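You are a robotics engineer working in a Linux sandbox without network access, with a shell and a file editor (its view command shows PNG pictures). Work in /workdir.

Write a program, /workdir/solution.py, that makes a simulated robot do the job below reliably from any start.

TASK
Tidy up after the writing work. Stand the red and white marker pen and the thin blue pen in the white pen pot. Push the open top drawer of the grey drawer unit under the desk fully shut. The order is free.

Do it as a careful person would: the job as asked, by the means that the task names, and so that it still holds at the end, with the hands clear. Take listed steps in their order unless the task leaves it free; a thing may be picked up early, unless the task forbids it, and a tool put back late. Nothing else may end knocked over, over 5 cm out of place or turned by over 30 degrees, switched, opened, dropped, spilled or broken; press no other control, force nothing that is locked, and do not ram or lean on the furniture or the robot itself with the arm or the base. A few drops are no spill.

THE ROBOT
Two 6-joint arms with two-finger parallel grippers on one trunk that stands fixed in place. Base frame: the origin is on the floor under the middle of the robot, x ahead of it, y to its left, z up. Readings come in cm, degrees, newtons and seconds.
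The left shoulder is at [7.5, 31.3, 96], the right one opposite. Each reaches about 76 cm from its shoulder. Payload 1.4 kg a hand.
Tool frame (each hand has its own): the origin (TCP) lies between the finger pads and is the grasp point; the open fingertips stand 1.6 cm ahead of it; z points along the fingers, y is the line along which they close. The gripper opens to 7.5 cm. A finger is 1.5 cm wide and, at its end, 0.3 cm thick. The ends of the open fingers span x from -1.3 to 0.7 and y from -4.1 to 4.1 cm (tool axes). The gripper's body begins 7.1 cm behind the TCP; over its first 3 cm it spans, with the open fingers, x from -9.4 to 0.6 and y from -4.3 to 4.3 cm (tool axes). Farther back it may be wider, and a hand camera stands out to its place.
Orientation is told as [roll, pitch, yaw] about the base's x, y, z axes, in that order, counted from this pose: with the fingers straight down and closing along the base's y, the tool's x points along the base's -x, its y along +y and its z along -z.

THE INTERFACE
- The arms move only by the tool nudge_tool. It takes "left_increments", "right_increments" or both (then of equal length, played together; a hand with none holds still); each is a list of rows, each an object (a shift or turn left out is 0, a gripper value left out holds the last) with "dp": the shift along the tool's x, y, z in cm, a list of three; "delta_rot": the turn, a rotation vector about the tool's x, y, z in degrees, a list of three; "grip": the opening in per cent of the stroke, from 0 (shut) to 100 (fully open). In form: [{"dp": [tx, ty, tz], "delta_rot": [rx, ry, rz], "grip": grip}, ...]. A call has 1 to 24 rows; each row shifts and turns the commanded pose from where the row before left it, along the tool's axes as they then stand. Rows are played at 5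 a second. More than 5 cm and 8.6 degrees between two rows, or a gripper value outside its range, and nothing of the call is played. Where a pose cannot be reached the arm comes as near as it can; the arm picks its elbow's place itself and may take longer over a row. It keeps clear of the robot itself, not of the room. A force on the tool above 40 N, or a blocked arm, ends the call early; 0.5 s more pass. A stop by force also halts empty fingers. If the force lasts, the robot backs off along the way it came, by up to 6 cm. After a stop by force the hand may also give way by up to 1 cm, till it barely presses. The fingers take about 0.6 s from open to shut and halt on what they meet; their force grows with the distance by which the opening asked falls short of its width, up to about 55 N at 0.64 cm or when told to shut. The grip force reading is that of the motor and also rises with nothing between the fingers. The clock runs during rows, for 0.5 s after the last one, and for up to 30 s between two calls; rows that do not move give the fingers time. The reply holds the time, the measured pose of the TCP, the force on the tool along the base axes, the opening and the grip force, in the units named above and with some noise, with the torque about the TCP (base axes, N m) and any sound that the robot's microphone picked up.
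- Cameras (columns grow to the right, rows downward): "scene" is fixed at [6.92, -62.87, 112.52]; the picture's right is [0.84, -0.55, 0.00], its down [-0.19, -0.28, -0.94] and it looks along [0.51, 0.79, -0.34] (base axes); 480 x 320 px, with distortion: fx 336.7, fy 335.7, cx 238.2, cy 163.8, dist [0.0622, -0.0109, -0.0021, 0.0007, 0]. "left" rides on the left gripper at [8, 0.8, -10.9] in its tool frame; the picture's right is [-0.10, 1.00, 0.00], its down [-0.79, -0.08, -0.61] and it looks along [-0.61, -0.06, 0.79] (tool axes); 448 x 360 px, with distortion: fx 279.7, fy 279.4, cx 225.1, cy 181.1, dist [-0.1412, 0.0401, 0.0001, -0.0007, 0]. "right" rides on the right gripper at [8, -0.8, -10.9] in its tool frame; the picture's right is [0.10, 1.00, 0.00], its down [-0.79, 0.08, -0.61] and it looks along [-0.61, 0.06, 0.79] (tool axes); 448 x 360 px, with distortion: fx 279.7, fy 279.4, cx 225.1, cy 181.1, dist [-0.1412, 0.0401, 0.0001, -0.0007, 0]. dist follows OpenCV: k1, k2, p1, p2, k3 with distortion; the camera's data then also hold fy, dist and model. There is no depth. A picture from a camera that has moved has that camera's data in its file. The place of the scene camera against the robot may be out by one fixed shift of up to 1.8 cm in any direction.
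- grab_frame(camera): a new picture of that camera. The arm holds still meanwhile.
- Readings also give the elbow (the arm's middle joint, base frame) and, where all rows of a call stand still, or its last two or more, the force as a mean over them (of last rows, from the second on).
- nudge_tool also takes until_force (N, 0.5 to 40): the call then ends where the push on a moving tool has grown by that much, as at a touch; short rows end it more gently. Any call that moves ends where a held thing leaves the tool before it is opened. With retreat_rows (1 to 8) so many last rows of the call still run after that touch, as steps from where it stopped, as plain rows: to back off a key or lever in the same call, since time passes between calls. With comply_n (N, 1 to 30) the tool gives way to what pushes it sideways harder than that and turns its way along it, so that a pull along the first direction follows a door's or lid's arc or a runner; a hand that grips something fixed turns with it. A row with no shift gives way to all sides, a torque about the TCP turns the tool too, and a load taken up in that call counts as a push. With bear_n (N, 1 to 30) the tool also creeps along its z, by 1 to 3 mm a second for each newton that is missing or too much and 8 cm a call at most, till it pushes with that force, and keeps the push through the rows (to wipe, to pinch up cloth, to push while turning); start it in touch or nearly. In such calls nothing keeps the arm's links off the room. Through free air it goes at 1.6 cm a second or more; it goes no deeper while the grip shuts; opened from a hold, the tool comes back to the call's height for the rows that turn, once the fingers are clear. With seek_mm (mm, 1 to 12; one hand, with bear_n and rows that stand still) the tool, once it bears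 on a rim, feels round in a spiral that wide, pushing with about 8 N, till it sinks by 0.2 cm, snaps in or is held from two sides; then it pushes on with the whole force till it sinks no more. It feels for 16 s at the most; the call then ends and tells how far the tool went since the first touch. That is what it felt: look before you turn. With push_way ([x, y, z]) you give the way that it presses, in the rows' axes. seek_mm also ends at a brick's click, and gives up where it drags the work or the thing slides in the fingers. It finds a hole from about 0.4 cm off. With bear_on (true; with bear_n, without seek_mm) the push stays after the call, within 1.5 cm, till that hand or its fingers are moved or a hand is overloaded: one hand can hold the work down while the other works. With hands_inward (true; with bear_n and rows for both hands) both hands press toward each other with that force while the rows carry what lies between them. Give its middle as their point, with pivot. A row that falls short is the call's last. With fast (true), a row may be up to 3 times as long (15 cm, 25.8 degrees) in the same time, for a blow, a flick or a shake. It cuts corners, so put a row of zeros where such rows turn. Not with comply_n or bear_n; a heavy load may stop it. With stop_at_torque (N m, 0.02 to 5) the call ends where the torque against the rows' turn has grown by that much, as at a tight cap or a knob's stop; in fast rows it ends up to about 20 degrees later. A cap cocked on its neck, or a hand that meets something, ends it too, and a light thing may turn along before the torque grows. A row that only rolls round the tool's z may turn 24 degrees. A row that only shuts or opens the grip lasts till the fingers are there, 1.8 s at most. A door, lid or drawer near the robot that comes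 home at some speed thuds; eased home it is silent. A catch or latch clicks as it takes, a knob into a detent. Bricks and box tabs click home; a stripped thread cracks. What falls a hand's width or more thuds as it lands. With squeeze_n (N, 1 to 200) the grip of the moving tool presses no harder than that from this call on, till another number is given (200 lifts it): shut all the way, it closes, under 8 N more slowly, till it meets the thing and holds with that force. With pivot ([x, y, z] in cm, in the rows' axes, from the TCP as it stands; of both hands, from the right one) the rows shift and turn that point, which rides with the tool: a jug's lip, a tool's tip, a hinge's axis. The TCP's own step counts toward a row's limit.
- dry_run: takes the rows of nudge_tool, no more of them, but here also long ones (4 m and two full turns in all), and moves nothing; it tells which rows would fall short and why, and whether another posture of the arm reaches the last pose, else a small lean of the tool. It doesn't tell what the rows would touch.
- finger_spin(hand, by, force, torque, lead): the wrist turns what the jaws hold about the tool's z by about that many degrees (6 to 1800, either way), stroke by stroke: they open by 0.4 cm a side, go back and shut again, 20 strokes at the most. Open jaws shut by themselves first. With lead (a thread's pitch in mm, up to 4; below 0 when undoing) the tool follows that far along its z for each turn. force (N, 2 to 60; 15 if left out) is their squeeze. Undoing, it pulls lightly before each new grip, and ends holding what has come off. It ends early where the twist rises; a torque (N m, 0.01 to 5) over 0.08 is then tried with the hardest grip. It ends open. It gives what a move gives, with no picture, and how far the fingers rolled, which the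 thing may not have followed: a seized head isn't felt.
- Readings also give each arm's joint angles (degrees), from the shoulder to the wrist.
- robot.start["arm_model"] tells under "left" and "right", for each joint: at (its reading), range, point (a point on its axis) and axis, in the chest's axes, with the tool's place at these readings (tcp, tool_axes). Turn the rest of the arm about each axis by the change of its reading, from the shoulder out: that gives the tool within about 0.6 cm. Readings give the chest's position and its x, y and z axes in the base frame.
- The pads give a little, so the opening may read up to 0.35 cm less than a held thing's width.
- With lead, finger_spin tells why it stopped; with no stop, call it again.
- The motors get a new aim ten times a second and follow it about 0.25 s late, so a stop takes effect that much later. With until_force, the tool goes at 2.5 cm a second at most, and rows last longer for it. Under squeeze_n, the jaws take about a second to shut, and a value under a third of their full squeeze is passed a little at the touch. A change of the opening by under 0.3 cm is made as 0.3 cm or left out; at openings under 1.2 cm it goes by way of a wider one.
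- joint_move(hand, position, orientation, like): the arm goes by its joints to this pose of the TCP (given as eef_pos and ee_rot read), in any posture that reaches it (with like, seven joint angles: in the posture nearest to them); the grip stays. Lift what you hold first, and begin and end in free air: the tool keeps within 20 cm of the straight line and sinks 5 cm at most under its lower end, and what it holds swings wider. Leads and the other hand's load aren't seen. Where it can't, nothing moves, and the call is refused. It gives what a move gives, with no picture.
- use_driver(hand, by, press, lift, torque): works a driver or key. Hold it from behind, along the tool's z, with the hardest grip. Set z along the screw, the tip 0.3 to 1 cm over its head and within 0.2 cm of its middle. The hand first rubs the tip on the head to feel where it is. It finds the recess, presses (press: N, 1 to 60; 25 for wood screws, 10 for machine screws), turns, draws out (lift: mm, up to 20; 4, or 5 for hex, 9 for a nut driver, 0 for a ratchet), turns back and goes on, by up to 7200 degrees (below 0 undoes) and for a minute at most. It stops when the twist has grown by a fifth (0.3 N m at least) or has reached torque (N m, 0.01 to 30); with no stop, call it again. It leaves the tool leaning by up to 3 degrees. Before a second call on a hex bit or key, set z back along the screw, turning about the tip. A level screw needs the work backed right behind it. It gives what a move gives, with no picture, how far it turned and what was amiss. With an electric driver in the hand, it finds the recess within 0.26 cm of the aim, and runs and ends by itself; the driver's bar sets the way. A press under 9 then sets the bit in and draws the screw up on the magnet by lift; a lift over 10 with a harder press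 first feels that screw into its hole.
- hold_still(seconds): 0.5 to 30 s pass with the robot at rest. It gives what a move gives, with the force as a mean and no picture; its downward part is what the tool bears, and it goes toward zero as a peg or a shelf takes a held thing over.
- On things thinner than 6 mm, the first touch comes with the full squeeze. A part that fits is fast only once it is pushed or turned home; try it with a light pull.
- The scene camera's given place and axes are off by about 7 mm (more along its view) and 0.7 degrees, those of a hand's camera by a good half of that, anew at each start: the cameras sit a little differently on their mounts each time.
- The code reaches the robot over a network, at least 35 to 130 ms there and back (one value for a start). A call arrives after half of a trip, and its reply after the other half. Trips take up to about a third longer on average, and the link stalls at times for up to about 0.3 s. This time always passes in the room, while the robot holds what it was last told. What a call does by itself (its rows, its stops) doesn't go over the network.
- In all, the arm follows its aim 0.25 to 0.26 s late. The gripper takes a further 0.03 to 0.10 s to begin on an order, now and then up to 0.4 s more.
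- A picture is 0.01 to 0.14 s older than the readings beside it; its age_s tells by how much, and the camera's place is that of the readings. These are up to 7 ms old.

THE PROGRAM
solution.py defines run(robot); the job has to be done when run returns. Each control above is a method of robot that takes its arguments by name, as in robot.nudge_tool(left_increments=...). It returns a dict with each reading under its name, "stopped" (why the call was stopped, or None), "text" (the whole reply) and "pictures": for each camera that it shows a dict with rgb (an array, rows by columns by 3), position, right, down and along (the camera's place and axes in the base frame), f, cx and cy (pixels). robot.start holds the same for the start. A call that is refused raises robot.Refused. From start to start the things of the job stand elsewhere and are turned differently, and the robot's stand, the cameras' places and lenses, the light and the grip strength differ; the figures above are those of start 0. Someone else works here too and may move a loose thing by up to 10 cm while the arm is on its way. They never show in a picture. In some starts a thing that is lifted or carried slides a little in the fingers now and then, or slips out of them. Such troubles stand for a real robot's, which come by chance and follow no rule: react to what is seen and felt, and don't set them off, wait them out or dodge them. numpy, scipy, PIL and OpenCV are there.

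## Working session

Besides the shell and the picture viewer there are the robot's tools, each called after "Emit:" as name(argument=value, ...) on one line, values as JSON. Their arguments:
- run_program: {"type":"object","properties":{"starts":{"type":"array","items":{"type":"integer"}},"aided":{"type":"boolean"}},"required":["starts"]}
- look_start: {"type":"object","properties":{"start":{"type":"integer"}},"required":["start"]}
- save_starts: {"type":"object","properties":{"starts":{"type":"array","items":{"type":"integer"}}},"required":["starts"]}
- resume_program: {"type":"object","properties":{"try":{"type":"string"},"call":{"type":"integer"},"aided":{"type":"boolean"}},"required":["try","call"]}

Start 0 reads:
clock: 0.0
left_eef_pos: [30.88, 55.41, 88.78]
left_ee_rot: [0.6, -0.3, 0.2]
left_contact_force: [0.3, -0.2, -0.5]
left_torque: [-0.01, 0.0, -0.01]
left_finger_gap: 7.5
left_gripper_force: 0.1
left_joint angles: [-40.9, 27.5, 0.0, 91.4, 60.6, 90.3, -40.7]
left_elbow: [16.7, 39.29, 119.39]
right_eef_pos: [39.64, -30.21, 88.47]
right_ee_rot: [-0.5, 0.1, 0.2]
right_contact_force: [-0.5, -0.9, 0.3]
right_torque: [-0.04, -0.01, -0.02]
right_finger_gap: 7.5
right_gripper_force: 0.1
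right_joint angles: [-0.1, 26.7, 0.0, 93.4, 60.0, 90.5, -0.3]
right_elbow: [19.89, -30.01, 119.58]
chest position: [0.01, -0.0, 95.99]
chest axes: [[1.0, 0.0, 0.0], [0.0, 1.0, 0.0], [0.0, 0.0, 1.0]]
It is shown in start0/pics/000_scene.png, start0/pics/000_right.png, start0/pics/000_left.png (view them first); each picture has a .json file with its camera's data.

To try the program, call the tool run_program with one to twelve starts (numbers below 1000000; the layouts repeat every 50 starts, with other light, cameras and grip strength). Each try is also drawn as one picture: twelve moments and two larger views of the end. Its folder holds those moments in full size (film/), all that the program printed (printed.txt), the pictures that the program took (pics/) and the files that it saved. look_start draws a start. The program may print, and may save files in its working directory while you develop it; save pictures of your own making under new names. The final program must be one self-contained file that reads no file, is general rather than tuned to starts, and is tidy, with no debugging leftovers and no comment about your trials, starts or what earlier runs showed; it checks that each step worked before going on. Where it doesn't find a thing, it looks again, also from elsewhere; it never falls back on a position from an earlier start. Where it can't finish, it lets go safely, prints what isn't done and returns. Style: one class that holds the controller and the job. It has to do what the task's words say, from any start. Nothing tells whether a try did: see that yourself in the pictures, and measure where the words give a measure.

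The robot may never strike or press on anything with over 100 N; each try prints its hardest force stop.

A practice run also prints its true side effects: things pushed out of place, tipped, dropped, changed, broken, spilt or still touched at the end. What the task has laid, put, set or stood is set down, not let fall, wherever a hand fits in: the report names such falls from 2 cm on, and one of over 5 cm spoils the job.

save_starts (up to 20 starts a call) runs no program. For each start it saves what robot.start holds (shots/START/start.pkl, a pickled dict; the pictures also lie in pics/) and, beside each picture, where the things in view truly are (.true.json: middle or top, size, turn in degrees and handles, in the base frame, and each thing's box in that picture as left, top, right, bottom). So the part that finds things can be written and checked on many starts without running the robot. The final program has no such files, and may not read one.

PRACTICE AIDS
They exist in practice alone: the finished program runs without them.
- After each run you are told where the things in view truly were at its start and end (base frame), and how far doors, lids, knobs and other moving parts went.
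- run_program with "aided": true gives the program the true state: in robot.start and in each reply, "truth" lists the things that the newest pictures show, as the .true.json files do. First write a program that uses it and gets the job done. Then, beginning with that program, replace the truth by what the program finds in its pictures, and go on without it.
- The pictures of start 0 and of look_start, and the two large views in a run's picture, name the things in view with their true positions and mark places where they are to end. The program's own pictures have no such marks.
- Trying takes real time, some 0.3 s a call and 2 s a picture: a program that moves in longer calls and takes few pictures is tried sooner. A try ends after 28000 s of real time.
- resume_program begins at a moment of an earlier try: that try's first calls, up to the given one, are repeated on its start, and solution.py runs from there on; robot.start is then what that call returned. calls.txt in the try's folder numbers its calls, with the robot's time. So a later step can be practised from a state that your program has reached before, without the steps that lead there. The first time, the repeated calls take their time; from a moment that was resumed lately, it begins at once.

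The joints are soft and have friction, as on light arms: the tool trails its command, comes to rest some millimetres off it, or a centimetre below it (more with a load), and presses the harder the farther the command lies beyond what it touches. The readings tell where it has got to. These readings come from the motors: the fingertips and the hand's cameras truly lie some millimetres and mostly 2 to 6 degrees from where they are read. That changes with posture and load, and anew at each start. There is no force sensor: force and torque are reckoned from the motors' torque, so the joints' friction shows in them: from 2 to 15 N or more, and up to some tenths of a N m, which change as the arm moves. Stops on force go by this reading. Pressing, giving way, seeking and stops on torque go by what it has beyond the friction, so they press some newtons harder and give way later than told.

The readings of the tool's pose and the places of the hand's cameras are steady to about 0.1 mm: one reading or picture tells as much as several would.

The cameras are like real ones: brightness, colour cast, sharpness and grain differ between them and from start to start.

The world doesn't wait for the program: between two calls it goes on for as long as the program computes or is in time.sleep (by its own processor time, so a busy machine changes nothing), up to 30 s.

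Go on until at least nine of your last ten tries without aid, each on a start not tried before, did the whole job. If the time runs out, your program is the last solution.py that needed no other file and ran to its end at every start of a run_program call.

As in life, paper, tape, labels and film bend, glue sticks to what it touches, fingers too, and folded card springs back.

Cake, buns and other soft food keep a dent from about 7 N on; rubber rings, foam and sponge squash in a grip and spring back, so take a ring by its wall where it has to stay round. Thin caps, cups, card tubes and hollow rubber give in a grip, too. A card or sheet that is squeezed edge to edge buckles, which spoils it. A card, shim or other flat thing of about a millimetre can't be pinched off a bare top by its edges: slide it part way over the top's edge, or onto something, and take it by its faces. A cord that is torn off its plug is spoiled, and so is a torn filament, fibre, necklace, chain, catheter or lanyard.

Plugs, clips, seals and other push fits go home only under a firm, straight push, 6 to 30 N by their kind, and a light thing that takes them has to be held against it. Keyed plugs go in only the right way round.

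```bash
cd /workdir; ls -laR . | head -50; cat start0/pics/*.json; nproc; free -g; python3 -c "import cv2, scipy, numpy; print(cv2.__version__, scipy.__version__, numpy.__version__)"; pip list 2>/dev/null | head -60
```

```text
.:
total 16
drwxr-xr-x  4 agent agent 4096 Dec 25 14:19 .
drwxr-xr-x 22 root  root  4096 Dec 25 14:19 ..
drwxr-xr-x  2 agent agent 4096 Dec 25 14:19 pics
drwxr-xr-x  3 agent agent 4096 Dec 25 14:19 start0

./pics:
total 8
drwxr-xr-x 2 agent agent 4096 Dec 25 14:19 .
drwxr-xr-x 4 agent agent 4096 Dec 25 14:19 ..

./start0:
total 12
drwxr-xr-x 3 agent agent 4096 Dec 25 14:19 .
drwxr-xr-x 4 agent agent 4096 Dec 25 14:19 ..
drwxr-xr-x 2 agent agent 4096 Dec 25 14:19 pics

./start0/pics:
total 656
drwxr-xr-x 2 agent agent   4096 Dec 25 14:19 .
drwxr-xr-x 3 agent agent   4096 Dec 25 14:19 ..
-rw-r--r-- 1 agent agent    274 Jan  1  1970 000_left.json
-rw-r--r-- 1 agent agent 186936 Jan  1  1970 000_left.png
-rw-r--r-- 1 agent agent    274 Jan  1  1970 000_right.json
-rw-r--r-- 1 agent agent 229634 Jan  1  1970 000_right.png
-rw-r--r-- 1 agent agent    274 Jan  1  1970 000_scene.json
-rw-r--r-- 1 agent agent 227195 Jan  1  1970 000_scene.png
{"position": [22.8, 56.05, 99.72], "right": [0.0936, 0.9956, 0.0118], "down": [0.7845, -0.0811, 0.6149], "along": [0.6131, -0.0483, -0.7886], "f": 279.7, "cx": 225.1, "cy": 181.1, "fy": 279.4, "dist": [-0.1412, 0.0401, 0.0001, -0.0007, 0], "model": "radial", "age_s": 0.064}{"position": [31.64, -31.01, 99.39], "right": [-0.1021, 0.9948, -0.0068], "down": [0.7874, 0.0849, 0.6105], "along": [0.6079, 0.057, -0.792], "f": 279.7, "cx": 225.1, "cy": 181.1, "fy": 279.4, "dist": [-0.1412, 0.0401, 0.0001, -0.0007, 0], "model": "radial", "age_s": 0.084}{"position": [6.92, -62.87, 112.52], "right": [0.8382, -0.5454, 0.0], "down":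 [-0.1854, -0.2849, -0.9405], "along": [0.513, 0.7883, -0.3399], "f": 336.7, "cx": 238.2, "cy": 163.8, "fy": 335.7, "dist": [0.0622, -0.0109, -0.0021, 0.0007, 0], "model": "radial", "age_s": 0.064}2
               total        used        free      shared  buff/cache   available
Mem:               3           0           3           0           0           3
Swap:              0           0           0
4.12.0 1.16.1 2.3.5
```

View /workdir/start0/pics/000_scene.png

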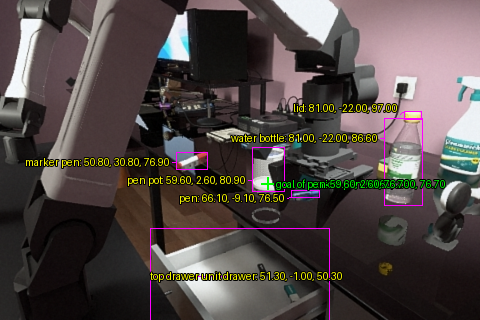

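View /workdir/start0/pics/000_right.png

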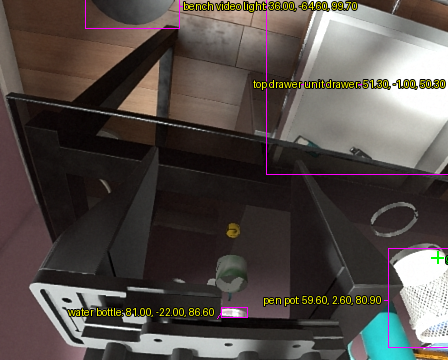

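View /workdir/start0/pics/000_left.png

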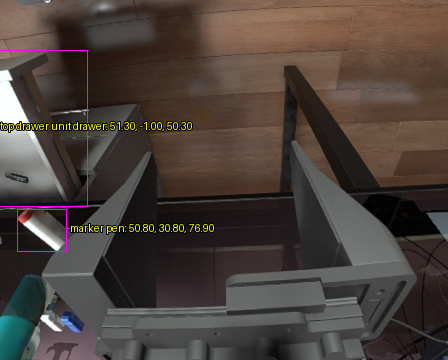

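Emit:
save_starts(starts=[0,1,2,3,4,5,6,7,8,9,10,11,12,13,14,15,16,17,18,19])

```text
shots/0: start.pkl, pics/000_scene.true.json, pics/000_right.true.json, pics/000_left.true.json
shots/1: start.pkl, pics/000_scene.true.json, pics/000_right.true.json, pics/000_left.true.json
shots/2: start.pkl, pics/000_scene.true.json, pics/000_right.true.json, pics/000_left.true.json
shots/3: start.pkl, pics/000_scene.true.json, pics/000_right.true.json, pics/000_left.true.json
shots/4: start.pkl, pics/000_scene.true.json, pics/000_right.true.json, pics/000_left.true.json
shots/5: start.pkl, pics/000_scene.true.json, pics/000_right.true.json, pics/000_left.true.json
shots/6: start.pkl, pics/000_scene.true.json, pics/000_right.true.json, pics/000_left.true.json
shots/7: start.pkl, pics/000_scene.true.json, pics/000_right.true.json, pics/000_left.true.json
shots/8: start.pkl, pics/000_scene.true.json, pics/000_right.true.json, pics/000_left.true.json
shots/9: start.pkl, pics/000_scene.true.json, pics/000_right.true.json, pics/000_left.true.json
shots/10: start.pkl, pics/000_scene.true.json, pics/000_right.true.json, pics/000_left.true.json
shots/11: start.pkl, pics/000_scene.true.json, pics/000_right.true.json, pics/000_left.true.json
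shots/12: start.pkl, pics/000_scene.true.json, pics/000_right.true.json, pics/000_left.true.json
shots/13: start.pkl, pics/000_scene.true.json, pics/000_right.true.json, pics/000_left.true.json
shots/14: start.pkl, pics/000_scene.true.json, pics/000_right.true.json, pics/000_left.true.json
shots/15: start.pkl, pics/000_scene.true.json, pics/000_right.true.json, pics/000_left.true.json
shots/16: start.pkl, pics/000_scene.true.json, pics/000_right.true.json, pics/000_left.true.json
shots/17: start.pkl, pics/000_scene.true.json, pics/000_right.true.json, pics/000_left.true.json
shots/18: start.pkl, pics/000_scene.true.json, pics/000_right.true.json, pics/000_left.true.json
shots/19: start.pkl, pics/000_scene.true.json, pics/000_right.true.json, pics/000_left.true.json
```

```bash
cd /workdir; ls shots/0 shots/0/pics; cat shots/0/pics/*.true.json; python3 -c "
import pickle,pprint
d=pickle.load(open('shots/0/start.pkl','rb'))
for k,v in d.items():
    if k=='pictures':
        for c,p in v.items(): print(c,{a:(b if a!='rgb' else (b.shape,b.dtype)) for a,b in p.items()})
    else: print(k,':',v)
"
```

```text
shots/0:
pics
start.pkl

shots/0/pics:
000_left.json
000_left.png
000_left.true.json
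000_right.json
000_right.png
000_right.true.json
000_scene.json
000_scene.png
000_scene.true.json
{"time_s": 0.0, "things": [{"name": "marker pen", "centre": [50.8, 30.8, 76.9], "size": [13.5, 2.0, 1.8], "yaw": 23.0, "tilt": 0, "foot_top_z": [76.0, 77.8], "box": [17, 209, 66, 251]}, {"name": "pen pot", "centre": [59.6, 2.6, 80.9], "size": [8.0, 8.0, 9.8], "yaw": -84.0, "tilt": 0, "foot_top_z": [76.0, 85.8]}, {"name": "pen", "centre": [66.1, -9.1, 76.5], "size": [14.2, 1.2, 1.0], "yaw": -17.0, "tilt": 0, "foot_top_z": [76.0, 77.0]}, {"name": "top drawer unit drawer", "centre": [51.3, -1.0, 50.3], "handles": [[27.2, -1.0, 51.6]], "moves": "slides", "axis": [-1.0, 0.0, 0.0], "now": 28.0, "shut_open": [0.0, 45.5], "box": [-10, 50, 87, 206]}, {"name": "bench video light", "centre": [36.0, -64.6, 99.7], "size": [32.0, 32.0, 199.4], "yaw": -36.0, "tilt": 0, "foot_top_z": [0.0, 199.4]}, {"name": "water bottle", "centre": [81.0, -22.0, 86.6], "size": [6.4, 6.4, 21.3], "yaw": -90.0, "tilt": 0, "foot_top_z": [76.0, 97.3]}, {"name": "lid", "centre": [81.0, -22.0, 97.0], "size": [3.2, 3.2, 1.3], "yaw": -90.0, "tilt": 0, "foot_top_z": [96.3, 97.6]}]}{"time_s": 0.0, "things": [{"name": "marker pen", "centre": [50.8, 30.8, 76.9], "size": [13.5, 2.0, 1.8], "yaw": 23.0, "tilt": 0, "foot_top_z": [76.0, 77.8]}, {"name": "pen pot", "centre": [59.6, 2.6, 80.9], "size": [8.0, 8.0, 9.8], "yaw": -84.0, "tilt": 0, "foot_top_z": [76.0, 85.8], "box": [388, 248, 458, 347]}, {"name": "pen", "centre": [66.1, -9.1, 76.5], "size": [14.2, 1.2, 1.0], "yaw": -17.0, "tilt": 0, "foot_top_z": [76.0, 77.0]}, {"name": "top drawer unit drawer", "centre": [51.3, -1.0, 50.3], "handles": [[27.2, -1.0, 51.6]], "moves": "slides", "axis": [-1.0, 0.0, 0.0], "now": 28.0, "shut_open": [0.0, 45.5], "box": [266, -11, 459,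 174]}, {"name": "bench video light", "centre": [36.0, -64.6, 99.7], "size": [32.0, 32.0, 199.4], "yaw": -36.0, "tilt": 0, "foot_top_z": [0.0, 199.4], "box": [85, -11, 179, 28]}, {"name": "water bottle", "centre": [81.0, -22.0, 86.6], "size": [6.4, 6.4, 21.3], "yaw": -90.0, "tilt": 0, "foot_top_z": [76.0, 97.3], "box": [221, 307, 247, 317]}, {"name": "lid", "centre": [81.0, -22.0, 97.0], "size": [3.2, 3.2, 1.3], "yaw": -90.0, "tilt": 0, "foot_top_z": [96.3, 97.6]}]}{"time_s": 0.0, "things": [{"name": "marker pen", "centre": [50.8, 30.8, 76.9], "size": [13.5, 2.0, 1.8], "yaw": 23.0, "tilt": 0, "foot_top_z": [76.0, 77.8], "box": [176, 152, 207, 169]}, {"name": "pen pot", "centre": [59.6, 2.6, 80.9], "size": [8.0, 8.0, 9.8], "yaw": -84.0, "tilt": 0, "foot_top_z": [76.0, 85.8], "box": [252, 147, 284, 191]}, {"name": "pen", "centre": [66.1, -9.1, 76.5], "size": [14.2, 1.2, 1.0], "yaw": -17.0, "tilt": 0, "foot_top_z": [76.0, 77.0], "box": [291, 190, 319, 197]}, {"name": "top drawer unit drawer", "centre": [51.3, -1.0, 50.3], "handles": [[27.2, -1.0, 51.6]], "moves": "slides", "axis": [-1.0, 0.0, 0.0], "now": 28.0, "shut_open": [0.0, 45.5], "box": [150, 228, 329, 328]}, {"name": "bench video light", "centre": [36.0, -64.6, 99.7], "size": [32.0, 32.0, 199.4], "yaw": -36.0, "tilt": 0, "foot_top_z": [0.0, 199.4]}, {"name": "water bottle", "centre": [81.0, -22.0, 86.6], "size": [6.4, 6.4, 21.3], "yaw": -90.0, "tilt": 0, "foot_top_z": [76.0, 97.3], "box": [384, 118, 422, 205]}, {"name": "lid", "centre": [81.0, -22.0, 97.0], "size": [3.2, 3.2, 1.3], "yaw": -90.0, "tilt": 0, "foot_top_z": [96.3, 97.6], "box": [404, 111, 421, 119]}]}stopped : None
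text : clock: 0.0
left_eef_pos: [30.88, 55.41, 88.78]
left_ee_rot: [0.6, -0.3, 0.2]
left_contact_force: [0.3, -0.2, -0.5]
left_torque: [-0.01, 0.0, -0.01]
left_finger_gap: 7.5
left_gripper_force: 0.1
left_joint angles: [-40.9, 27.5, 0.0, 91.4, 60.6, 90.3, -40.7]
left_elbow: [16.7, 39.29, 119.39]
right_eef_pos: [39.64, -30.21, 88.47]
right_ee_rot: [-0.5, 0.1, 0.2]
right_contact_force: [-0.5, -0.9, 0.3]
right_torque: [-0.04, -0.01, -0.02]
right_finger_gap: 7.5
right_gripper_force: 0.1
right_joint angles: [-0.1, 26.7, 0.0, 93.4, 60.0, 90.5, -0.3]
right_elbow: [19.89, -30.01, 119.58]
chest position: [0.01, -0.0, 95.99]
chest axes: [[1.0, 0.0, 0.0], [0.0, 1.0, 0.0], [0.0, 0.0, 1.0]]
clock : 0.0
left_eef_pos : [30.88, 55.41, 88.78]
left_ee_rot : [0.6, -0.3, 0.2]
left_contact_force : [0.3, -0.2, -0.5]
left_torque : [-0.01, 0.0, -0.01]
left_finger_gap : 7.5
left_gripper_force : 0.1
left_joint angles : [-40.9, 27.5, 0.0, 91.4, 60.6, 90.3, -40.7]
left_elbow : [16.7, 39.29, 119.39]
right_eef_pos : [39.64, -30.21, 88.47]
right_ee_rot : [-0.5, 0.1, 0.2]
right_contact_force : [-0.5, -0.9, 0.3]
right_torque : [-0.04, -0.01, -0.02]
right_finger_gap : 7.5
right_gripper_force : 0.1
right_joint angles : [-0.1, 26.7, 0.0, 93.4, 60.0, 90.5, -0.3]
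right_elbow : [19.89, -30.01, 119.58]
chest position : [0.01, -0.0, 95.99]
chest axes : [[1.0, 0.0, 0.0], [0.0, 1.0, 0.0], [0.0, 0.0, 1.0]]
scene {'position': array([  6.92, -62.87, 112.52]), 'right': array([ 0.8382, -0.5454,  0.    ]), 'down': array([-0.1854, -0.2849, -0.9405]), 'along': array([ 0.513 ,  0.7883, -0.3399]), 'f': 336.7, 'cx': 238.2, 'cy': 163.8, 'fy': 335.7, 'dist': array([ 0.0622, -0.0109, -0.0021,  0.0007,  0.    ]), 'model': 'radial', 'age_s': 0.064, 'rgb': ((320, 480, 3), dtype('uint8'))}
right {'position': array([ 31.64, -31.01,  99.39]), 'right': array([-0.1021,  0.9948, -0.0068]), 'down': array([0.7874, 0.0849, 0.6105]), 'along': array([ 0.6079,  0.057 , -0.792 ]), 'f': 279.7, 'cx': 225.1, 'cy': 181.1, 'fy': 279.4, 'dist': array([-1.412e-01,  4.010e-02,  1.000e-04, -7.000e-04,  0.000e+00]), 'model': 'radial', 'age_s': 0.084, 'rgb': ((360, 448, 3), dtype('uint8'))}
left {'position': array([22.8 , 56.05, 99.72]), 'right': array([0.0936, 0.9956, 0.0118]), 'down': array([ 0.7845, -0.0811,  0.6149]), 'along': array([ 0.6131, -0.0483, -0.7886]), 'f': 279.7, 'cx': 225.1, 'cy': 181.1, 'fy': 279.4, 'dist': array([-1.412e-01,  4.010e-02,  1.000e-04, -7.000e-04,  0.000e+00]), 'model': 'radial', 'age_s': 0.064, 'rgb': ((360, 448, 3), dtype('uint8'))}
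arm_model : {'left': {'at': [-40.85, 27.49, 0.0, 91.38, 60.55, 90.28, -40.68], 'range': [[-148.0, 173.0], [-88.0, 118.0], [0.0, 0.0], [2.0, 175.0], [-88.0, 88.0], [2.0, 178.0], [-118.0, 118.0]], 'point': [[6.0, 30.0, -4.09], [7.51, 31.31, 0.0], [7.51, 31.31, 0.0], [16.73, 39.28, 23.42], [35.15, 55.21, 16.84], [38.19, 57.84, 9.48], [35.22, 55.29, 5.91]], 'axis': [[0.0, 0.0, -1.0], [-0.6541, 0.7564, 0.0], [0.0, 0.0, 0.0], [-0.6541, 0.7564, 0.0], [-0.6541, 0.7564, 0.0], [0.7564, 0.6541, 0.01], [-0.0043, -0.0103, 0.9999]], 'slides': [False, False, False, False, False, False, False], 'tcp': [30.88, 55.41, -7.2], 'tool_axes': [[-1.0, -0.003, -0.0044], [-0.0031, 0.9999, 0.0103], [0.0043, 0.0103, -0.9999]]}, 'right': {'at': [-0.09, 26.72, 0.0, 93.38, 59.99, 90.46, -0.29], 'range': [[-148.0, 173.0], [-88.0, 118.0], [0.0, 0.0], [2.0, 175.0], [-88.0, 88.0], [2.0, 178.0], [-118.0, 118.0]], 'point': [[6.0, -30.0, -4.09], [8.0, -30.0, 0.0], [8.0, -30.0, 0.0], [19.87, -30.02, 23.58], [44.08, -30.05, 16.48], [48.02, -30.06, 9.08], [44.06, -30.09, 5.55]], 'axis': [[0.0, 0.0, 1.0], [0.0015, 1.0, 0.0], [0.0, 0.0, 0.0], [0.0015, 1.0, 0.0], [0.0015, 1.0, 0.0], [-1.0, 0.0015, 0.0016], [-0.0016, -0.008, -1.0]], 'slides': [False, False, False, False, False, False, False], 'tcp': [39.64, -30.2, -7.54], 'tool_axes': [[-1.0, -0.0035, 0.0016], [-0.0035, 1.0, -0.0079], [-0.0016, -0.008, -1.0]]}}
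```

Emit:
save_starts(starts=[20,21,22,23,24,25,26,27,28,29,30,31,32,33,34,35,36,37,38,39])

```text
shots/20: start.pkl, pics/000_scene.true.json, pics/000_right.true.json, pics/000_left.true.json
shots/21: start.pkl, pics/000_scene.true.json, pics/000_right.true.json, pics/000_left.true.json
shots/22: start.pkl, pics/000_scene.true.json, pics/000_right.true.json, pics/000_left.true.json
shots/23: start.pkl, pics/000_scene.true.json, pics/000_right.true.json, pics/000_left.true.json
shots/24: start.pkl, pics/000_scene.true.json, pics/000_right.true.json, pics/000_left.true.json
shots/25: start.pkl, pics/000_scene.true.json, pics/000_right.true.json, pics/000_left.true.json
shots/26: start.pkl, pics/000_scene.true.json, pics/000_right.true.json, pics/000_left.true.json
shots/27: start.pkl, pics/000_scene.true.json, pics/000_right.true.json, pics/000_left.true.json
shots/28: start.pkl, pics/000_scene.true.json, pics/000_right.true.json, pics/000_left.true.json
shots/29: start.pkl, pics/000_scene.true.json, pics/000_right.true.json, pics/000_left.true.json
shots/30: start.pkl, pics/000_scene.true.json, pics/000_right.true.json, pics/000_left.true.json
shots/31: start.pkl, pics/000_scene.true.json, pics/000_right.true.json, pics/000_left.true.json
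shots/32: start.pkl, pics/000_scene.true.json, pics/000_right.true.json, pics/000_left.true.json
shots/33: start.pkl, pics/000_scene.true.json, pics/000_right.true.json, pics/000_left.true.json
shots/34: start.pkl, pics/000_scene.true.json, pics/000_right.true.json, pics/000_left.true.json
shots/35: start.pkl, pics/000_scene.true.json, pics/000_right.true.json, pics/000_left.true.json
shots/36: start.pkl, pics/000_scene.true.json, pics/000_right.true.json, pics/000_left.true.json
shots/37: start.pkl, pics/000_scene.true.json, pics/000_right.true.json, pics/000_left.true.json
shots/38: start.pkl, pics/000_scene.true.json, pics/000_right.true.json, pics/000_left.true.json
shots/39: start.pkl, pics/000_scene.true.json, pics/000_right.true.json, pics/000_left.true.json
```

```bash
cd /workdir; cat > summ.py <<'E'
import json,pickle,glob,os
for s in sorted(int(x) for x in os.listdir('shots')):
    th={}
    for c in ['scene','left','right']:
        for t in json.load(open(f'shots/{s}/pics/000_{c}.true.json'))['things']: th.setdefault(t['name'],t)
    d=pickle.load(open(f'shots/{s}/start.pkl','rb'))
    o=f'{s:2d} '
    for n in ['marker pen','pen','pen pot']:
        t=th.get(n)
        o+= f"{n[:5]} {t['centre']} {t['yaw']:.0f} {t['size']}| " if t else n+' none|'
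    t=th['top drawer unit drawer']; o+=f"dr {t['centre']} h{t['handles']} {t['now']} {t['axis']}"
    print(o)
    print('    ',[ (n,t['centre']) for n,t in th.items() if n not in ['marker pen','pen','pen pot','top drawer unit drawer','lid']], d['left_eef_pos'],d['right_eef_pos'],d['pictures']['scene']['position'])
E
python3 summ.py
```

```text
 0 marke [50.8, 30.8, 76.9] 23 [13.5, 2.0, 1.8]| pen [66.1, -9.1, 76.5] -17 [14.2, 1.2, 1.0]| pen p [59.6, 2.6, 80.9] -84 [8.0, 8.0, 9.8]| dr [51.3, -1.0, 50.3] h[[27.2, -1.0, 51.6]] 28.0 [-1.0, 0.0, 0.0]
     [('bench video light', [36.0, -64.6, 99.7]), ('water bottle', [81.0, -22.0, 86.6])] [30.88, 55.41, 88.78] [39.64, -30.21, 88.47] [  6.92 -62.87 112.52]
 1 marke [45.7, 13.1, 76.9] -86 [13.5, 2.0, 1.8]| pen [55.1, -17.5, 76.5] 25 [14.2, 1.2, 1.0]| pen p [53.2, -6.1, 80.9] -166 [8.0, 8.0, 9.8]| dr [51.3, -1.0, 50.3] h[[27.2, -1.0, 51.6]] 28.0 [-1.0, 0.0, 0.0]
     [('bench video light', [36.0, -64.6, 99.7]), ('memory stick cap', [73.9, 20.3, 76.5]), ('memory stick', [76.2, 20.5, 76.5]), ('water bottle', [81.0, -22.0, 86.6]), ('cd case', [82.0, 32.0, 76.5]), ('music disc', [82.5, 32.0, 76.5]), ('cd case lid', [82.7, 32.0, 76.9])] [39.47, 29.83, 88.94] [39.62, -30.2, 88.46] [  7.31  32.52 195.4 ]
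 2 marke [60.2, 11.4, 76.9] -96 [13.5, 2.0, 1.8]| pen [63.2, -14.1, 76.5] -98 [14.2, 1.2, 1.0]| pen p [70.2, 6.2, 80.9] 160 [8.0, 8.0, 9.8]| dr [56.3, -1.0, 50.3] h[[32.2, -1.0, 51.6]] 28.0 [-1.0, 0.0, 0.0]
     [('bench video light', [41.0, -64.6, 99.7]), ('memory stick cap', [78.9, 20.3, 76.5]), ('memory stick', [81.2, 20.5, 76.5])] [39.72, 29.96, 88.51] [39.7, -30.23, 88.46] [  6.37  -2.65 165.1 ]
 3 marke [53.8, 25.5, 76.9] 26 [13.5, 2.0, 1.8]| pen [54.4, -17.0, 76.5] -88 [14.2, 1.2, 1.0]| pen p [61.7, 0.6, 80.9] 103 [8.0, 8.0, 9.8]| dr [51.3, -1.0, 50.3] h[[27.2, -1.0, 51.6]] 28.0 [-1.0, 0.0, 0.0]
     [('bench video light', [36.0, -64.6, 99.7]), ('memory stick cap', [73.9, 20.3, 76.5]), ('memory stick', [76.2, 20.5, 76.5]), ('water bottle', [81.0, -22.0, 86.6]), ('cd case', [82.0, 32.0, 76.5]), ('cd case lid', [82.7, 32.0, 76.9])] [39.92, 30.25, 88.52] [39.43, -29.95, 88.43] [ 11.13  -9.45 167.15]
 4 marke [53.9, 31.2, 76.9] 73 [13.5, 2.0, 1.8]| pen [62.3, -11.0, 76.5] -151 [14.2, 1.2, 1.0]| pen p [64.9, 13.9, 80.9] -38 [8.0, 8.0, 9.8]| dr [51.3, 4.0, 50.3] h[[27.2, 4.0, 51.6]] 28.0 [-1.0, 0.0, 0.0]
     [('bench video light', [36.0, -59.6, 99.7]), ('memory stick cap', [73.9, 25.3, 76.5]), ('memory stick', [76.2, 25.5, 76.5]), ('mug', [78.0, 10.0, 80.7]), ('water bottle', [81.0, -17.0, 86.6]), ('cd case', [82.0, 37.0, 76.5])] [39.71, 30.02, 88.57] [39.8, -29.98, 88.46] [ -9.62 105.9  203.19]
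 5 marke [61.7, 22.4, 76.9] 36 [13.5, 2.0, 1.8]| pen [63.6, -4.8, 76.5] 163 [14.2, 1.2, 1.0]| pen p [52.2, 8.0, 80.9] -166 [8.0, 8.0, 9.8]| dr [51.3, -1.0, 50.3] h[[27.2, -1.0, 51.6]] 28.0 [-1.0, 0.0, 0.0]
     [('bench video light', [36.0, -64.6, 99.7]), ('memory stick cap', [73.9, 20.3, 76.5]), ('memory stick', [76.2, 20.5, 76.5]), ('water bottle', [81.0, -22.0, 86.6]), ('cd case', [82.0, 32.0, 76.5]), ('cd case lid', [82.7, 32.0, 76.9])] [39.87, 30.1, 88.49] [39.59, -30.24, 88.45] [ 14.87  -4.87 165.02]
 6 marke [50.9, 30.0, 76.9] 84 [13.5, 2.0, 1.8]| pen [59.7, -4.5, 76.5] -101 [14.2, 1.2, 1.0]| pen p [56.6, 11.5, 80.9] 28 [8.0, 8.0, 9.8]| dr [51.3, 4.0, 50.3] h[[27.2, 4.0, 51.6]] 28.0 [-1.0, 0.0, 0.0]
     [('bench video light', [36.0, -59.6, 99.7]), ('memory stick cap', [73.9, 25.3, 76.5]), ('memory stick', [76.2, 25.5, 76.5]), ('mug', [78.0, 10.0, 80.7]), ('water bottle', [81.0, -17.0, 86.6]), ('cd case', [82.0, 37.0, 76.5])] [39.71, 30.23, 88.42] [39.77, -30.32, 88.32] [ 11.45 -23.04 162.98]
 7 marke [53.5, 13.3, 76.9] -5 [13.5, 2.0, 1.8]| pen [63.7, -10.1, 76.5] 16 [14.2, 1.2, 1.0]| pen p [56.4, 5.2, 80.9] -22 [8.0, 8.0, 9.8]| dr [51.3, -1.0, 50.3] h[[27.2, -1.0, 51.6]] 28.0 [-1.0, 0.0, 0.0]
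     [('bench video light', [36.0, -64.6, 99.7]), ('memory stick cap', [73.9, 20.3, 76.5]), ('memory stick', [76.2, 20.5, 76.5]), ('water bottle', [81.0, -22.0, 86.6]), ('cd case', [82.0, 32.0, 76.5]), ('cd case lid', [82.7, 32.0, 76.9])] [39.54, 30.06, 88.86] [39.69, -30.3, 88.44] [  5.92   7.9  160.76]
 8 marke [49.4, 36.1, 76.9] 172 [13.5, 2.0, 1.8]| pen [53.1, -13.8, 76.5] 107 [14.2, 1.2, 1.0]| pen p [62.1, 20.7, 80.9] 106 [8.0, 8.0, 9.8]| dr [51.3, 4.0, 50.3] h[[27.2, 4.0, 51.6]] 28.0 [-1.0, 0.0, 0.0]
     [('bench video light', [36.0, -59.6, 99.7]), ('memory stick cap', [73.9, 25.3, 76.5]), ('memory stick', [76.2, 25.5, 76.5]), ('mug', [78.0, 10.0, 80.7]), ('water bottle', [81.0, -17.0, 86.6]), ('cd case', [82.0, 37.0, 76.5])] [39.79, 29.99, 88.46] [39.74, -29.99, 88.4] [ -7.44 102.25 209.25]
 9 marke [50.6, 24.9, 76.9] 52 [13.5, 2.0, 1.8]| pen [55.7, -15.2, 76.5] -92 [14.2, 1.2, 1.0]| pen p [59.0, 8.4, 80.9] -111 [8.0, 8.0, 9.8]| dr [51.3, -1.0, 50.3] h[[27.2, -1.0, 51.6]] 28.0 [-1.0, 0.0, 0.0]
     [('bench video light', [36.0, -64.6, 99.7]), ('memory stick cap', [73.9, 20.3, 76.5]), ('memory stick', [76.2, 20.5, 76.5]), ('water bottle', [81.0, -22.0, 86.6]), ('cd case', [82.0, 32.0, 76.5]), ('cd case lid', [82.7, 32.0, 76.9])] [39.68, 29.95, 88.51] [39.71, -30.3, 88.46] [ 16.68  -4.14 169.01]
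10 marke [57.3, 9.6, 76.9] 4 [13.5, 2.0, 1.8]| pen [53.8, -23.6, 76.5] -123 [14.2, 1.2, 1.0]| pen p [55.6, -0.5, 80.9] -3 [8.0, 8.0, 9.8]| dr [51.3, -6.0, 50.3] h[[27.2, -6.0, 51.6]] 28.0 [-1.0, 0.0, 0.0]
     [('memory stick cap', [73.9, 15.3, 76.5]), ('bench video light', [36.0, -69.6, 99.7]), ('water bottle', [81.0, -27.0, 86.6]), ('memory stick', [76.2, 15.5, 76.5]), ('cd case', [82.0, 27.0, 76.5]), ('music disc', [82.5, 27.0, 76.5])] [39.43, 30.28, 88.97] [39.65, -30.25, 88.44] [ 16.07  26.95 161.64]
11 marke [46.4, 28.0, 76.9] 37 [13.5, 2.0, 1.8]| pen [54.0, -15.0, 76.5] -12 [14.2, 1.2, 1.0]| pen p [59.9, 7.5, 80.9] 61 [8.0, 8.0, 9.8]| dr [46.3, -1.0, 50.3] h[[22.2, -1.0, 51.6]] 28.0 [-1.0, 0.0, 0.0]
     [('memory stick cap', [68.9, 20.3, 76.5]), ('memory stick', [71.2, 20.5, 76.5]), ('water bottle', [76.0, -22.0, 86.6]), ('bench video light', [31.0, -64.6, 99.7]), ('cd case', [77.0, 32.0, 76.5]), ('cd case lid', [77.7, 32.0, 76.9]), ('mug', [73.0, 5.0, 80.7])] [39.72, 30.1, 88.56] [39.85, -29.94, 88.41] [ 12.55  13.94 169.11]
12 marke [55.1, 29.3, 76.9] -26 [13.5, 2.0, 1.8]| pen [53.8, -1.5, 76.5] 176 [14.2, 1.2, 1.0]| pen p [48.9, 13.2, 80.9] 57 [8.0, 8.0, 9.8]| dr [51.3, -1.0, 50.3] h[[27.2, -1.0, 51.6]] 28.0 [-1.0, 0.0, 0.0]
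     [('bench video light', [36.0, -64.6, 99.7]), ('memory stick cap', [73.9, 20.3, 76.5]), ('memory stick', [76.2, 20.5, 76.5]), ('water bottle', [81.0, -22.0, 86.6]), ('cd case', [82.0, 32.0, 76.5]), ('cd case lid', [82.7, 32.0, 76.9])] [39.71, 29.99, 88.59] [39.75, -30.04, 88.48] [ 16.   -24.81 164.01]
13 marke [60.3, 7.4, 76.9] -95 [13.5, 2.0, 1.8]| pen [51.2, -5.6, 76.5] 133 [14.2, 1.2, 1.0]| pen p [48.9, 7.1, 80.9] 24 [8.0, 8.0, 9.8]| dr [51.3, -1.0, 50.3] h[[27.2, -1.0, 51.6]] 28.0 [-1.0, 0.0, 0.0]
     [('bench video light', [36.0, -64.6, 99.7]), ('memory stick cap', [73.9, 20.3, 76.5]), ('memory stick', [76.2, 20.5, 76.5]), ('water bottle', [81.0, -22.0, 86.6]), ('cd case', [82.0, 32.0, 76.5]), ('cd case lid', [82.7, 32.0, 76.9])] [39.71, 30.03, 88.61] [39.82, -30.03, 88.48] [ 17.23   3.82 164.91]
14 marke [48.3, 26.2, 76.9] -125 [13.5, 2.0, 1.8]| pen [54.7, -13.1, 76.5] -42 [14.2, 1.2, 1.0]| pen p [48.4, 8.9, 80.9] -81 [8.0, 8.0, 9.8]| dr [51.3, -6.0, 50.3] h[[27.2, -6.0, 51.6]] 28.0 [-1.0, 0.0, 0.0]
     [('memory stick cap', [73.9, 15.3, 76.5]), ('bench video light', [36.0, -69.6, 99.7]), ('memory stick', [76.2, 15.5, 76.5]), ('water bottle', [81.0, -27.0, 86.6]), ('cd case', [82.0, 27.0, 76.5]), ('cd case lid', [82.7, 27.0, 76.9])] [39.89, 30.09, 88.48] [39.61, -30.27, 88.45] [ -5.76   2.46 196.28]
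15 marke [63.7, 24.8, 76.9] -115 [13.5, 2.0, 1.8]| pen [66.9, -8.2, 76.5] 59 [14.2, 1.2, 1.0]| pen p [69.2, 6.1, 80.9] 115 [8.0, 8.0, 9.8]| dr [56.3, 4.0, 50.3] h[[32.2, 4.0, 51.6]] 28.0 [-1.0, 0.0, 0.0]
     [('bench video light', [41.0, -59.6, 99.7]), ('memory stick cap', [78.9, 25.3, 76.5]), ('memory stick', [81.2, 25.5, 76.5])] [39.64, 30.26, 88.5] [39.52, -29.99, 88.44] [ 19.98 -18.29 167.08]
16 marke [60.1, 31.2, 76.9] 148 [13.5, 2.0, 1.8]| pen [63.3, -6.0, 76.5] 20 [14.2, 1.2, 1.0]| pen p [70.7, 5.3, 80.9] 16 [8.0, 8.0, 9.8]| dr [56.3, -1.0, 50.3] h[[32.2, -1.0, 51.6]] 28.0 [-1.0, 0.0, 0.0]
     [('bench video light', [41.0, -64.6, 99.7])] [30.52, 55.73, 88.81] [39.94, -30.09, 88.46] [ 24.58  12.13 171.04]
17 marke [63.7, 30.7, 76.9] -29 [13.5, 2.0, 1.8]| pen [59.3, 4.4, 76.5] 153 [14.2, 1.2, 1.0]| pen p [59.2, 15.9, 80.9] -112 [8.0, 8.0, 9.8]| dr [51.3, 4.0, 50.3] h[[27.2, 4.0, 51.6]] 28.0 [-1.0, 0.0, 0.0]
     [('bench video light', [36.0, -59.6, 99.7]), ('memory stick cap', [73.9, 25.3, 76.5]), ('memory stick', [76.2, 25.5, 76.5]), ('mug', [78.0, 10.0, 80.7]), ('water bottle', [81.0, -17.0, 86.6]), ('cd case', [82.0, 37.0, 76.5]), ('cd case lid', [82.7, 37.0, 76.9])] [39.78, 30.27, 88.55] [39.66, -30.26, 88.47] [ 17.07   8.24 170.28]
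18 marke [56.6, 28.8, 76.9] -128 [13.5, 2.0, 1.8]| pen [60.9, 2.4, 76.5] -169 [14.2, 1.2, 1.0]| pen p [65.5, 13.8, 80.9] -82 [8.0, 8.0, 9.8]| dr [51.3, 4.0, 50.3] h[[27.2, 4.0, 51.6]] 28.0 [-1.0, 0.0, 0.0]
     [('bench video light', [36.0, -59.6, 99.7]), ('memory stick cap', [73.9, 25.3, 76.5]), ('memory stick', [76.2, 25.5, 76.5]), ('mug', [78.0, 10.0, 80.7]), ('water bottle', [81.0, -17.0, 86.6]), ('cd case', [82.0, 37.0, 76.5])] [39.78, 29.96, 88.51] [39.73, -30.14, 88.44] [ 18.49 -27.49 166.4 ]
19 marke [49.6, 27.2, 76.9] 1 [13.5, 2.0, 1.8]| pen [58.5, -11.8, 76.5] 33 [14.2, 1.2, 1.0]| pen p [54.8, 2.6, 80.9] -18 [8.0, 8.0, 9.8]| dr [51.3, -1.0, 50.3] h[[27.2, -1.0, 51.6]] 28.0 [-1.0, 0.0, 0.0]
     [('bench video light', [36.0, -64.6, 99.7]), ('memory stick cap', [73.9, 20.3, 76.5]), ('memory stick', [76.2, 20.5, 76.5]), ('water bottle', [81.0, -22.0, 86.6]), ('cd case', [82.0, 32.0, 76.5]), ('cd case lid', [82.7, 32.0, 76.9])] [39.8, 29.98, 88.47] [39.67, -30.3, 88.45] [  0.94 -34.53 192.54]
20 marke [60.4, 32.2, 76.9] 19 [13.5, 2.0, 1.8]| pen [58.1, -5.4, 76.5] 54 [14.2, 1.2, 1.0]| pen p [57.3, 8.1, 80.9] 66 [8.0, 8.0, 9.8]| dr [51.3, 4.0, 50.3] h[[27.2, 4.0, 51.6]] 28.0 [-1.0, 0.0, 0.0]
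     [('bench video light', [36.0, -59.6, 99.7]), ('water bottle', [81.0, -17.0, 86.6])] [29.04, 57.1, 88.81] [39.75, -30.19, 88.46] [  5.7   -5.65 163.76]
21 marke [50.9, 22.5, 76.9] -90 [13.5, 2.0, 1.8]| pen [52.6, -16.8, 76.5] 176 [14.2, 1.2, 1.0]| pen p [60.7, 8.3, 80.9] -107 [8.0, 8.0, 9.8]| dr [51.3, -1.0, 50.3] h[[27.2, -1.0, 51.6]] 28.0 [-1.0, 0.0, 0.0]
     [('bench video light', [36.0, -64.6, 99.7]), ('memory stick cap', [73.9, 20.3, 76.5]), ('memory stick', [76.2, 20.5, 76.5]), ('water bottle', [81.0, -22.0, 86.6]), ('cd case', [82.0, 32.0, 76.5]), ('cd case lid', [82.7, 32.0, 76.9])] [39.71, 29.97, 88.48] [39.7, -30.26, 88.44] [  4.71 -15.89 164.72]
22 marke [63.3, 23.7, 76.9] 110 [13.5, 2.0, 1.8]| pen [46.1, 4.2, 76.5] 85 [14.2, 1.2, 1.0]| pen p [56.7, 7.2, 80.9] -131 [8.0, 8.0, 9.8]| dr [51.3, 4.0, 50.3] h[[27.2, 4.0, 51.6]] 28.0 [-1.0, 0.0, 0.0]
     [('bench video light', [36.0, -59.6, 99.7]), ('memory stick cap', [73.9, 25.3, 76.5]), ('memory stick', [76.2, 25.5, 76.5]), ('mug', [78.0, 10.0, 80.7]), ('water bottle', [81.0, -17.0, 86.6]), ('cd case', [82.0, 37.0, 76.5])] [39.78, 30.03, 88.55] [39.73, -30.09, 88.46] [ 18.   -20.28 166.46]
23 marke [56.2, 24.9, 76.9] 40 [13.5, 2.0, 1.8]| pen [60.9, -2.8, 76.5] -92 [14.2, 1.2, 1.0]| pen p [52.2, 5.4, 80.9] -11 [8.0, 8.0, 9.8]| dr [51.3, 4.0, 50.3] h[[27.2, 4.0, 51.6]] 28.0 [-1.0, 0.0, 0.0]
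     [('bench video light', [36.0, -59.6, 99.7]), ('memory stick cap', [73.9, 25.3, 76.5]), ('memory stick', [76.2, 25.5, 76.5]), ('mug', [78.0, 10.0, 80.7]), ('water bottle', [81.0, -17.0, 86.6]), ('cd case', [82.0, 37.0, 76.5])] [39.75, 29.94, 88.56] [39.76, -30.09, 88.45] [ 18.32  -3.58 167.4 ]
24 marke [67.8, 21.5, 76.9] 70 [13.5, 2.0, 1.8]| pen [62.0, -8.7, 76.5] 92 [14.2, 1.2, 1.0]| pen p [51.5, 7.3, 80.9] 51 [8.0, 8.0, 9.8]| dr [51.3, 4.0, 50.3] h[[27.2, 4.0, 51.6]] 28.0 [-1.0, 0.0, 0.0]
     [('bench video light', [36.0, -59.6, 99.7]), ('memory stick cap', [73.9, 25.3, 76.5]), ('memory stick', [76.2, 25.5, 76.5]), ('mug', [78.0, 10.0, 80.7]), ('water bottle', [81.0, -17.0, 86.6]), ('cd case', [82.0, 37.0, 76.5])] [39.7, 29.94, 88.59] [39.73, -30.34, 88.47] [ 15.08 -13.51 167.59]
25 marke [61.8, 22.2, 76.9] 108 [13.5, 2.0, 1.8]| pen [56.9, -17.4, 76.5] 127 [14.2, 1.2, 1.0]| pen p [64.1, 0.4, 80.9] -65 [8.0, 8.0, 9.8]| dr [56.3, -1.0, 50.3] h[[32.2, -1.0, 51.6]] 28.0 [-1.0, 0.0, 0.0]
     [('bench video light', [41.0, -64.6, 99.7]), ('memory stick cap', [78.9, 20.3, 76.5]), ('memory stick', [81.2, 20.5, 76.5])] [39.75, 29.72, 88.53] [39.75, -29.97, 88.45] [ 21.19  13.75 167.06]
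26 marke [54.2, 30.8, 76.9] -134 [13.5, 2.0, 1.8]| pen [55.7, -13.3, 76.5] 28 [14.2, 1.2, 1.0]| pen p [65.8, 9.1, 80.9] 114 [8.0, 8.0, 9.8]| dr [56.3, 4.0, 50.3] h[[32.2, 4.0, 51.6]] 28.0 [-1.0, 0.0, 0.0]
     [('bench video light', [41.0, -59.6, 99.7])] [30.08, 56.47, 88.66] [39.51, -30.0, 88.39] [ 22.57  11.2  169.17]
27 marke [50.9, 29.0, 76.9] 137 [13.5, 2.0, 1.8]| pen [65.8, -13.6, 76.5] -11 [14.2, 1.2, 1.0]| pen p [62.0, 7.6, 80.9] -135 [8.0, 8.0, 9.8]| dr [51.3, -1.0, 50.3] h[[27.2, -1.0, 51.6]] 28.0 [-1.0, 0.0, 0.0]
     [('bench video light', [36.0, -64.6, 99.7]), ('memory stick cap', [73.9, 20.3, 76.5]), ('memory stick', [76.2, 20.5, 76.5]), ('water bottle', [81.0, -22.0, 86.6]), ('cd case', [82.0, 32.0, 76.5]), ('cd case lid', [82.7, 32.0, 76.9])] [39.59, 30.17, 88.51] [39.76, -30.19, 88.44] [ 18.2  -11.79 166.05]
28 marke [50.9, 31.4, 76.9] -173 [13.5, 2.0, 1.8]| pen [54.0, -19.4, 76.5] -56 [14.2, 1.2, 1.0]| pen p [65.0, 5.1, 80.9] -151 [8.0, 8.0, 9.8]| dr [51.3, -1.0, 50.3] h[[27.2, -1.0, 51.6]] 28.0 [-1.0, 0.0, 0.0]
     [('bench video light', [36.0, -64.6, 99.7]), ('water bottle', [81.0, -22.0, 86.6])] [31.6, 54.77, 88.7] [39.73, -29.96, 88.42] [  9.38  -1.38 166.91]
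29 marke [57.4, 3.6, 76.9] -86 [13.5, 2.0, 1.8]| pen [50.6, -17.1, 76.5] 48 [14.2, 1.2, 1.0]| pen p [45.5, 8.2, 80.9] 40 [8.0, 8.0, 9.8]| dr [46.3, -6.0, 50.3] h[[22.2, -6.0, 51.6]] 28.0 [-1.0, 0.0, 0.0]
     [('memory stick cap', [68.9, 15.3, 76.5]), ('water bottle', [76.0, -27.0, 86.6]), ('memory stick', [71.2, 15.5, 76.5]), ('cd case', [77.0, 27.0, 76.5]), ('cd case lid', [77.7, 27.0, 76.9]), ('bench video light', [31.0, -69.6, 99.7]), ('mug', [73.0, 0.0, 80.7])] [39.75, 29.9, 88.44] [39.89, -30.32, 88.47] [  0.46  16.93 196.77]
30 marke [60.8, 20.8, 76.9] 20 [13.5, 2.0, 1.8]| pen [59.6, -7.7, 76.5] 4 [14.2, 1.2, 1.0]| pen p [60.7, 6.8, 80.9] -57 [8.0, 8.0, 9.8]| dr [56.3, 4.0, 50.3] h[[32.2, 4.0, 51.6]] 28.0 [-1.0, 0.0, 0.0]
     [('bench video light', [41.0, -59.6, 99.7]), ('memory stick cap', [78.9, 25.3, 76.5]), ('memory stick', [81.2, 25.5, 76.5])] [39.67, 29.94, 88.48] [39.75, -30.31, 88.29] [  7.54  15.46 199.18]
31 marke [66.1, 13.8, 76.9] -88 [13.5, 2.0, 1.8]| pen [66.5, -15.8, 76.5] 91 [14.2, 1.2, 1.0]| pen p [55.8, -1.7, 80.9] -38 [8.0, 8.0, 9.8]| dr [51.3, -6.0, 50.3] h[[27.2, -6.0, 51.6]] 28.0 [-1.0, 0.0, 0.0]
     [('memory stick cap', [73.9, 15.3, 76.5]), ('bench video light', [36.0, -69.6, 99.7]), ('memory stick', [76.2, 15.5, 76.5]), ('water bottle', [81.0, -27.0, 86.6]), ('cd case', [82.0, 27.0, 76.5]), ('music disc', [82.5, 27.0, 76.5]), ('cd case lid', [82.7, 27.0, 76.9])] [39.88, 30.29, 88.57] [39.76, -30.28, 88.46] [ 16.31   5.41 166.64]
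32 marke [54.6, 23.1, 76.9] 91 [13.5, 2.0, 1.8]| pen [70.5, -11.9, 76.5] 116 [14.2, 1.2, 1.0]| pen p [63.9, 3.1, 80.9] 141 [8.0, 8.0, 9.8]| dr [56.3, -6.0, 50.3] h[[32.2, -6.0, 51.6]] 28.0 [-1.0, 0.0, 0.0]
     [('bench video light', [41.0, -69.6, 99.7]), ('memory stick cap', [78.9, 15.3, 76.5])] [39.73, 30.1, 88.6] [39.83, -30.02, 88.48] [ 12.28 -66.1  127.82]
33 marke [62.9, 24.2, 76.9] 17 [13.5, 2.0, 1.8]| pen [56.7, -14.4, 76.5] -54 [14.2, 1.2, 1.0]| pen p [62.4, 10.1, 80.9] -115 [8.0, 8.0, 9.8]| dr [56.3, -1.0, 50.3] h[[32.2, -1.0, 51.6]] 28.0 [-1.0, 0.0, 0.0]
     [('bench video light', [41.0, -64.6, 99.7]), ('memory stick cap', [78.9, 20.3, 76.5]), ('memory stick', [81.2, 20.5, 76.5])] [39.9, 29.97, 88.53] [39.76, -30.06, 88.47] [ 10.12  -1.8  165.21]
34 marke [52.4, 22.9, 76.9] -28 [13.5, 2.0, 1.8]| pen [54.9, -27.3, 76.5] 82 [14.2, 1.2, 1.0]| pen p [53.0, -4.2, 80.9] 158 [8.0, 8.0, 9.8]| dr [51.3, -11.0, 50.3] h[[27.2, -11.0, 51.6]] 28.0 [-1.0, 0.0, 0.0]
     [('memory stick cap', [73.9, 10.3, 76.5]), ('water bottle', [81.0, -32.0, 86.6]), ('cd case', [78.5, 43.0, 76.5]), ('cd case lid', [79.2, 43.0, 76.9]), ('memory stick', [76.2, 10.5, 76.5]), ('eraser', [58.2, -20.9, 49.6])] [39.75, 30.21, 88.54] [39.65, -29.94, 88.43] [ 10.62  -1.67 166.78]
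35 marke [64.0, 14.2, 76.9] 93 [13.5, 2.0, 1.8]| pen [56.6, -20.2, 76.5] -6 [14.2, 1.2, 1.0]| pen p [61.2, -9.7, 80.9] 59 [8.0, 8.0, 9.8]| dr [51.3, -6.0, 50.3] h[[27.2, -6.0, 51.6]] 28.0 [-1.0, 0.0, 0.0]
     [('memory stick cap', [73.9, 15.3, 76.5]), ('water bottle', [81.0, -27.0, 86.6]), ('bench video light', [36.0, -69.6, 99.7]), ('memory stick', [76.2, 15.5, 76.5]), ('cd case', [82.0, 27.0, 76.5])] [39.31, 30.2, 88.85] [39.9, -29.94, 88.46] [  8.3  -16.39 165.88]
36 marke [64.8, 16.5, 76.9] 59 [13.5, 2.0, 1.8]| pen [65.4, -13.5, 76.5] -134 [14.2, 1.2, 1.0]| pen p [49.8, 12.1, 80.9] 55 [8.0, 8.0, 9.8]| dr [51.3, -1.0, 50.3] h[[27.2, -1.0, 51.6]] 28.0 [-1.0, 0.0, 0.0]
     [('bench video light', [36.0, -64.6, 99.7]), ('memory stick cap', [73.9, 15.8, 76.5]), ('memory stick', [76.2, 16.0, 76.5]), ('water bottle', [81.0, -22.0, 86.6]), ('cd case', [82.0, 32.0, 76.5]), ('cd case lid', [82.7, 32.0, 76.9])] [39.99, 29.75, 88.58] [39.75, -30.33, 88.45] [ 18.69 -68.58 127.48]
37 marke [45.3, 29.4, 76.9] 54 [13.5, 2.0, 1.8]| pen [52.3, -17.0, 76.5] -151 [14.2, 1.2, 1.0]| pen p [52.5, 10.4, 80.9] 36 [8.0, 8.0, 9.8]| dr [46.3, -1.0, 50.3] h[[22.2, -1.0, 51.6]] 28.0 [-1.0, 0.0, 0.0]
     [('memory stick cap', [68.9, 20.3, 76.5]), ('memory stick', [71.2, 20.5, 76.5]), ('bench video light', [31.0, -64.6, 99.7]), ('water bottle', [76.0, -22.0, 86.6]), ('cd case', [77.0, 32.0, 76.5]), ('cd case lid', [77.7, 32.0, 76.9]), ('mug', [73.0, 5.0, 80.7])] [39.38, 30.31, 89.17] [39.82, -30.09, 88.47] [  3.42   6.59 166.12]
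38 marke [63.0, 26.7, 76.9] 169 [13.5, 2.0, 1.8]| pen [53.9, -0.1, 76.5] -151 [14.2, 1.2, 1.0]| pen p [61.2, 12.2, 80.9] 136 [8.0, 8.0, 9.8]| dr [51.3, 4.0, 50.3] h[[27.2, 4.0, 51.6]] 28.0 [-1.0, 0.0, 0.0]
     [('bench video light', [36.0, -59.6, 99.7]), ('memory stick cap', [73.9, 25.3, 76.5]), ('memory stick', [76.2, 25.5, 76.5]), ('mug', [78.0, 10.0, 80.7]), ('cd case', [82.0, 37.0, 76.5]), ('water bottle', [81.0, -17.0, 86.6]), ('cd case lid', [82.7, 37.0, 76.9])] [39.85, 30.11, 88.5] [39.39, -30.3, 88.45] [ 17.12   1.78 169.05]
39 marke [50.8, 9.5, 76.9] -110 [13.5, 2.0, 1.8]| pen [54.3, -15.5, 76.5] 51 [14.2, 1.2, 1.0]| pen p [65.0, 6.7, 80.9] -126 [8.0, 8.0, 9.8]| dr [51.3, -1.0, 50.3] h[[27.2, -1.0, 51.6]] 28.0 [-1.0, 0.0, 0.0]
     [('bench video light', [36.0, -64.6, 99.7]), ('memory stick cap', [73.9, 20.3, 76.5]), ('memory stick', [76.2, 20.5, 76.5]), ('water bottle', [81.0, -22.0, 86.6]), ('cd case', [82.0, 32.0, 76.5]), ('cd case lid', [82.7, 32.0, 76.9])] [39.72, 30.03, 88.54] [39.63, -30.32, 88.42] [ 19.15  -8.18 170.14]
```

```bash
cd /workdir; mkdir -p v; cat > mont.py <<'E'
import cv2,numpy as np,sys
def mont(files,out,cols,scale=1.0,labels=None):
    ims=[cv2.imread(f) if isinstance(f,str) else f for f in files]
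    ims=[cv2.resize(i,None,fx=scale,fy=scale,interpolation=cv2.INTER_CUBIC) for i in ims]
    h=max(i.shape[0] for i in ims); w=max(i.shape[1] for i in ims)
    rows=(len(ims)+cols-1)//cols
    M=np.zeros((rows*h,cols*w,3),np.uint8)
    for k,i in enumerate(ims):
        i=i.copy()
        if labels: cv2.putText(i,str(labels[k]),(3,14),0,0.5,(0,255,255),1)
        M[k//cols*h:k//cols*h+i.shape[0],k%cols*w:k%cols*w+i.shape[1]]=i
    cv2.imwrite(out,M)
if __name__=='__main__':
    mont(sys.argv[4:],sys.argv[1],int(sys.argv[2]),float(sys.argv[3]),[f.split('/')[-1] for f in sys.argv[4:]])
E
python3 -c "
from mont import *
mont([f'shots/{s}/pics/000_scene.png' for s in range(12)],'v/sc0.png',3,1,list(range(12)))
mont([f'shots/{s}/pics/000_scene.png' for s in range(12,24)],'v/sc1.png',3,1,list(range(12,24)))
"
```

```text
(no output)
```

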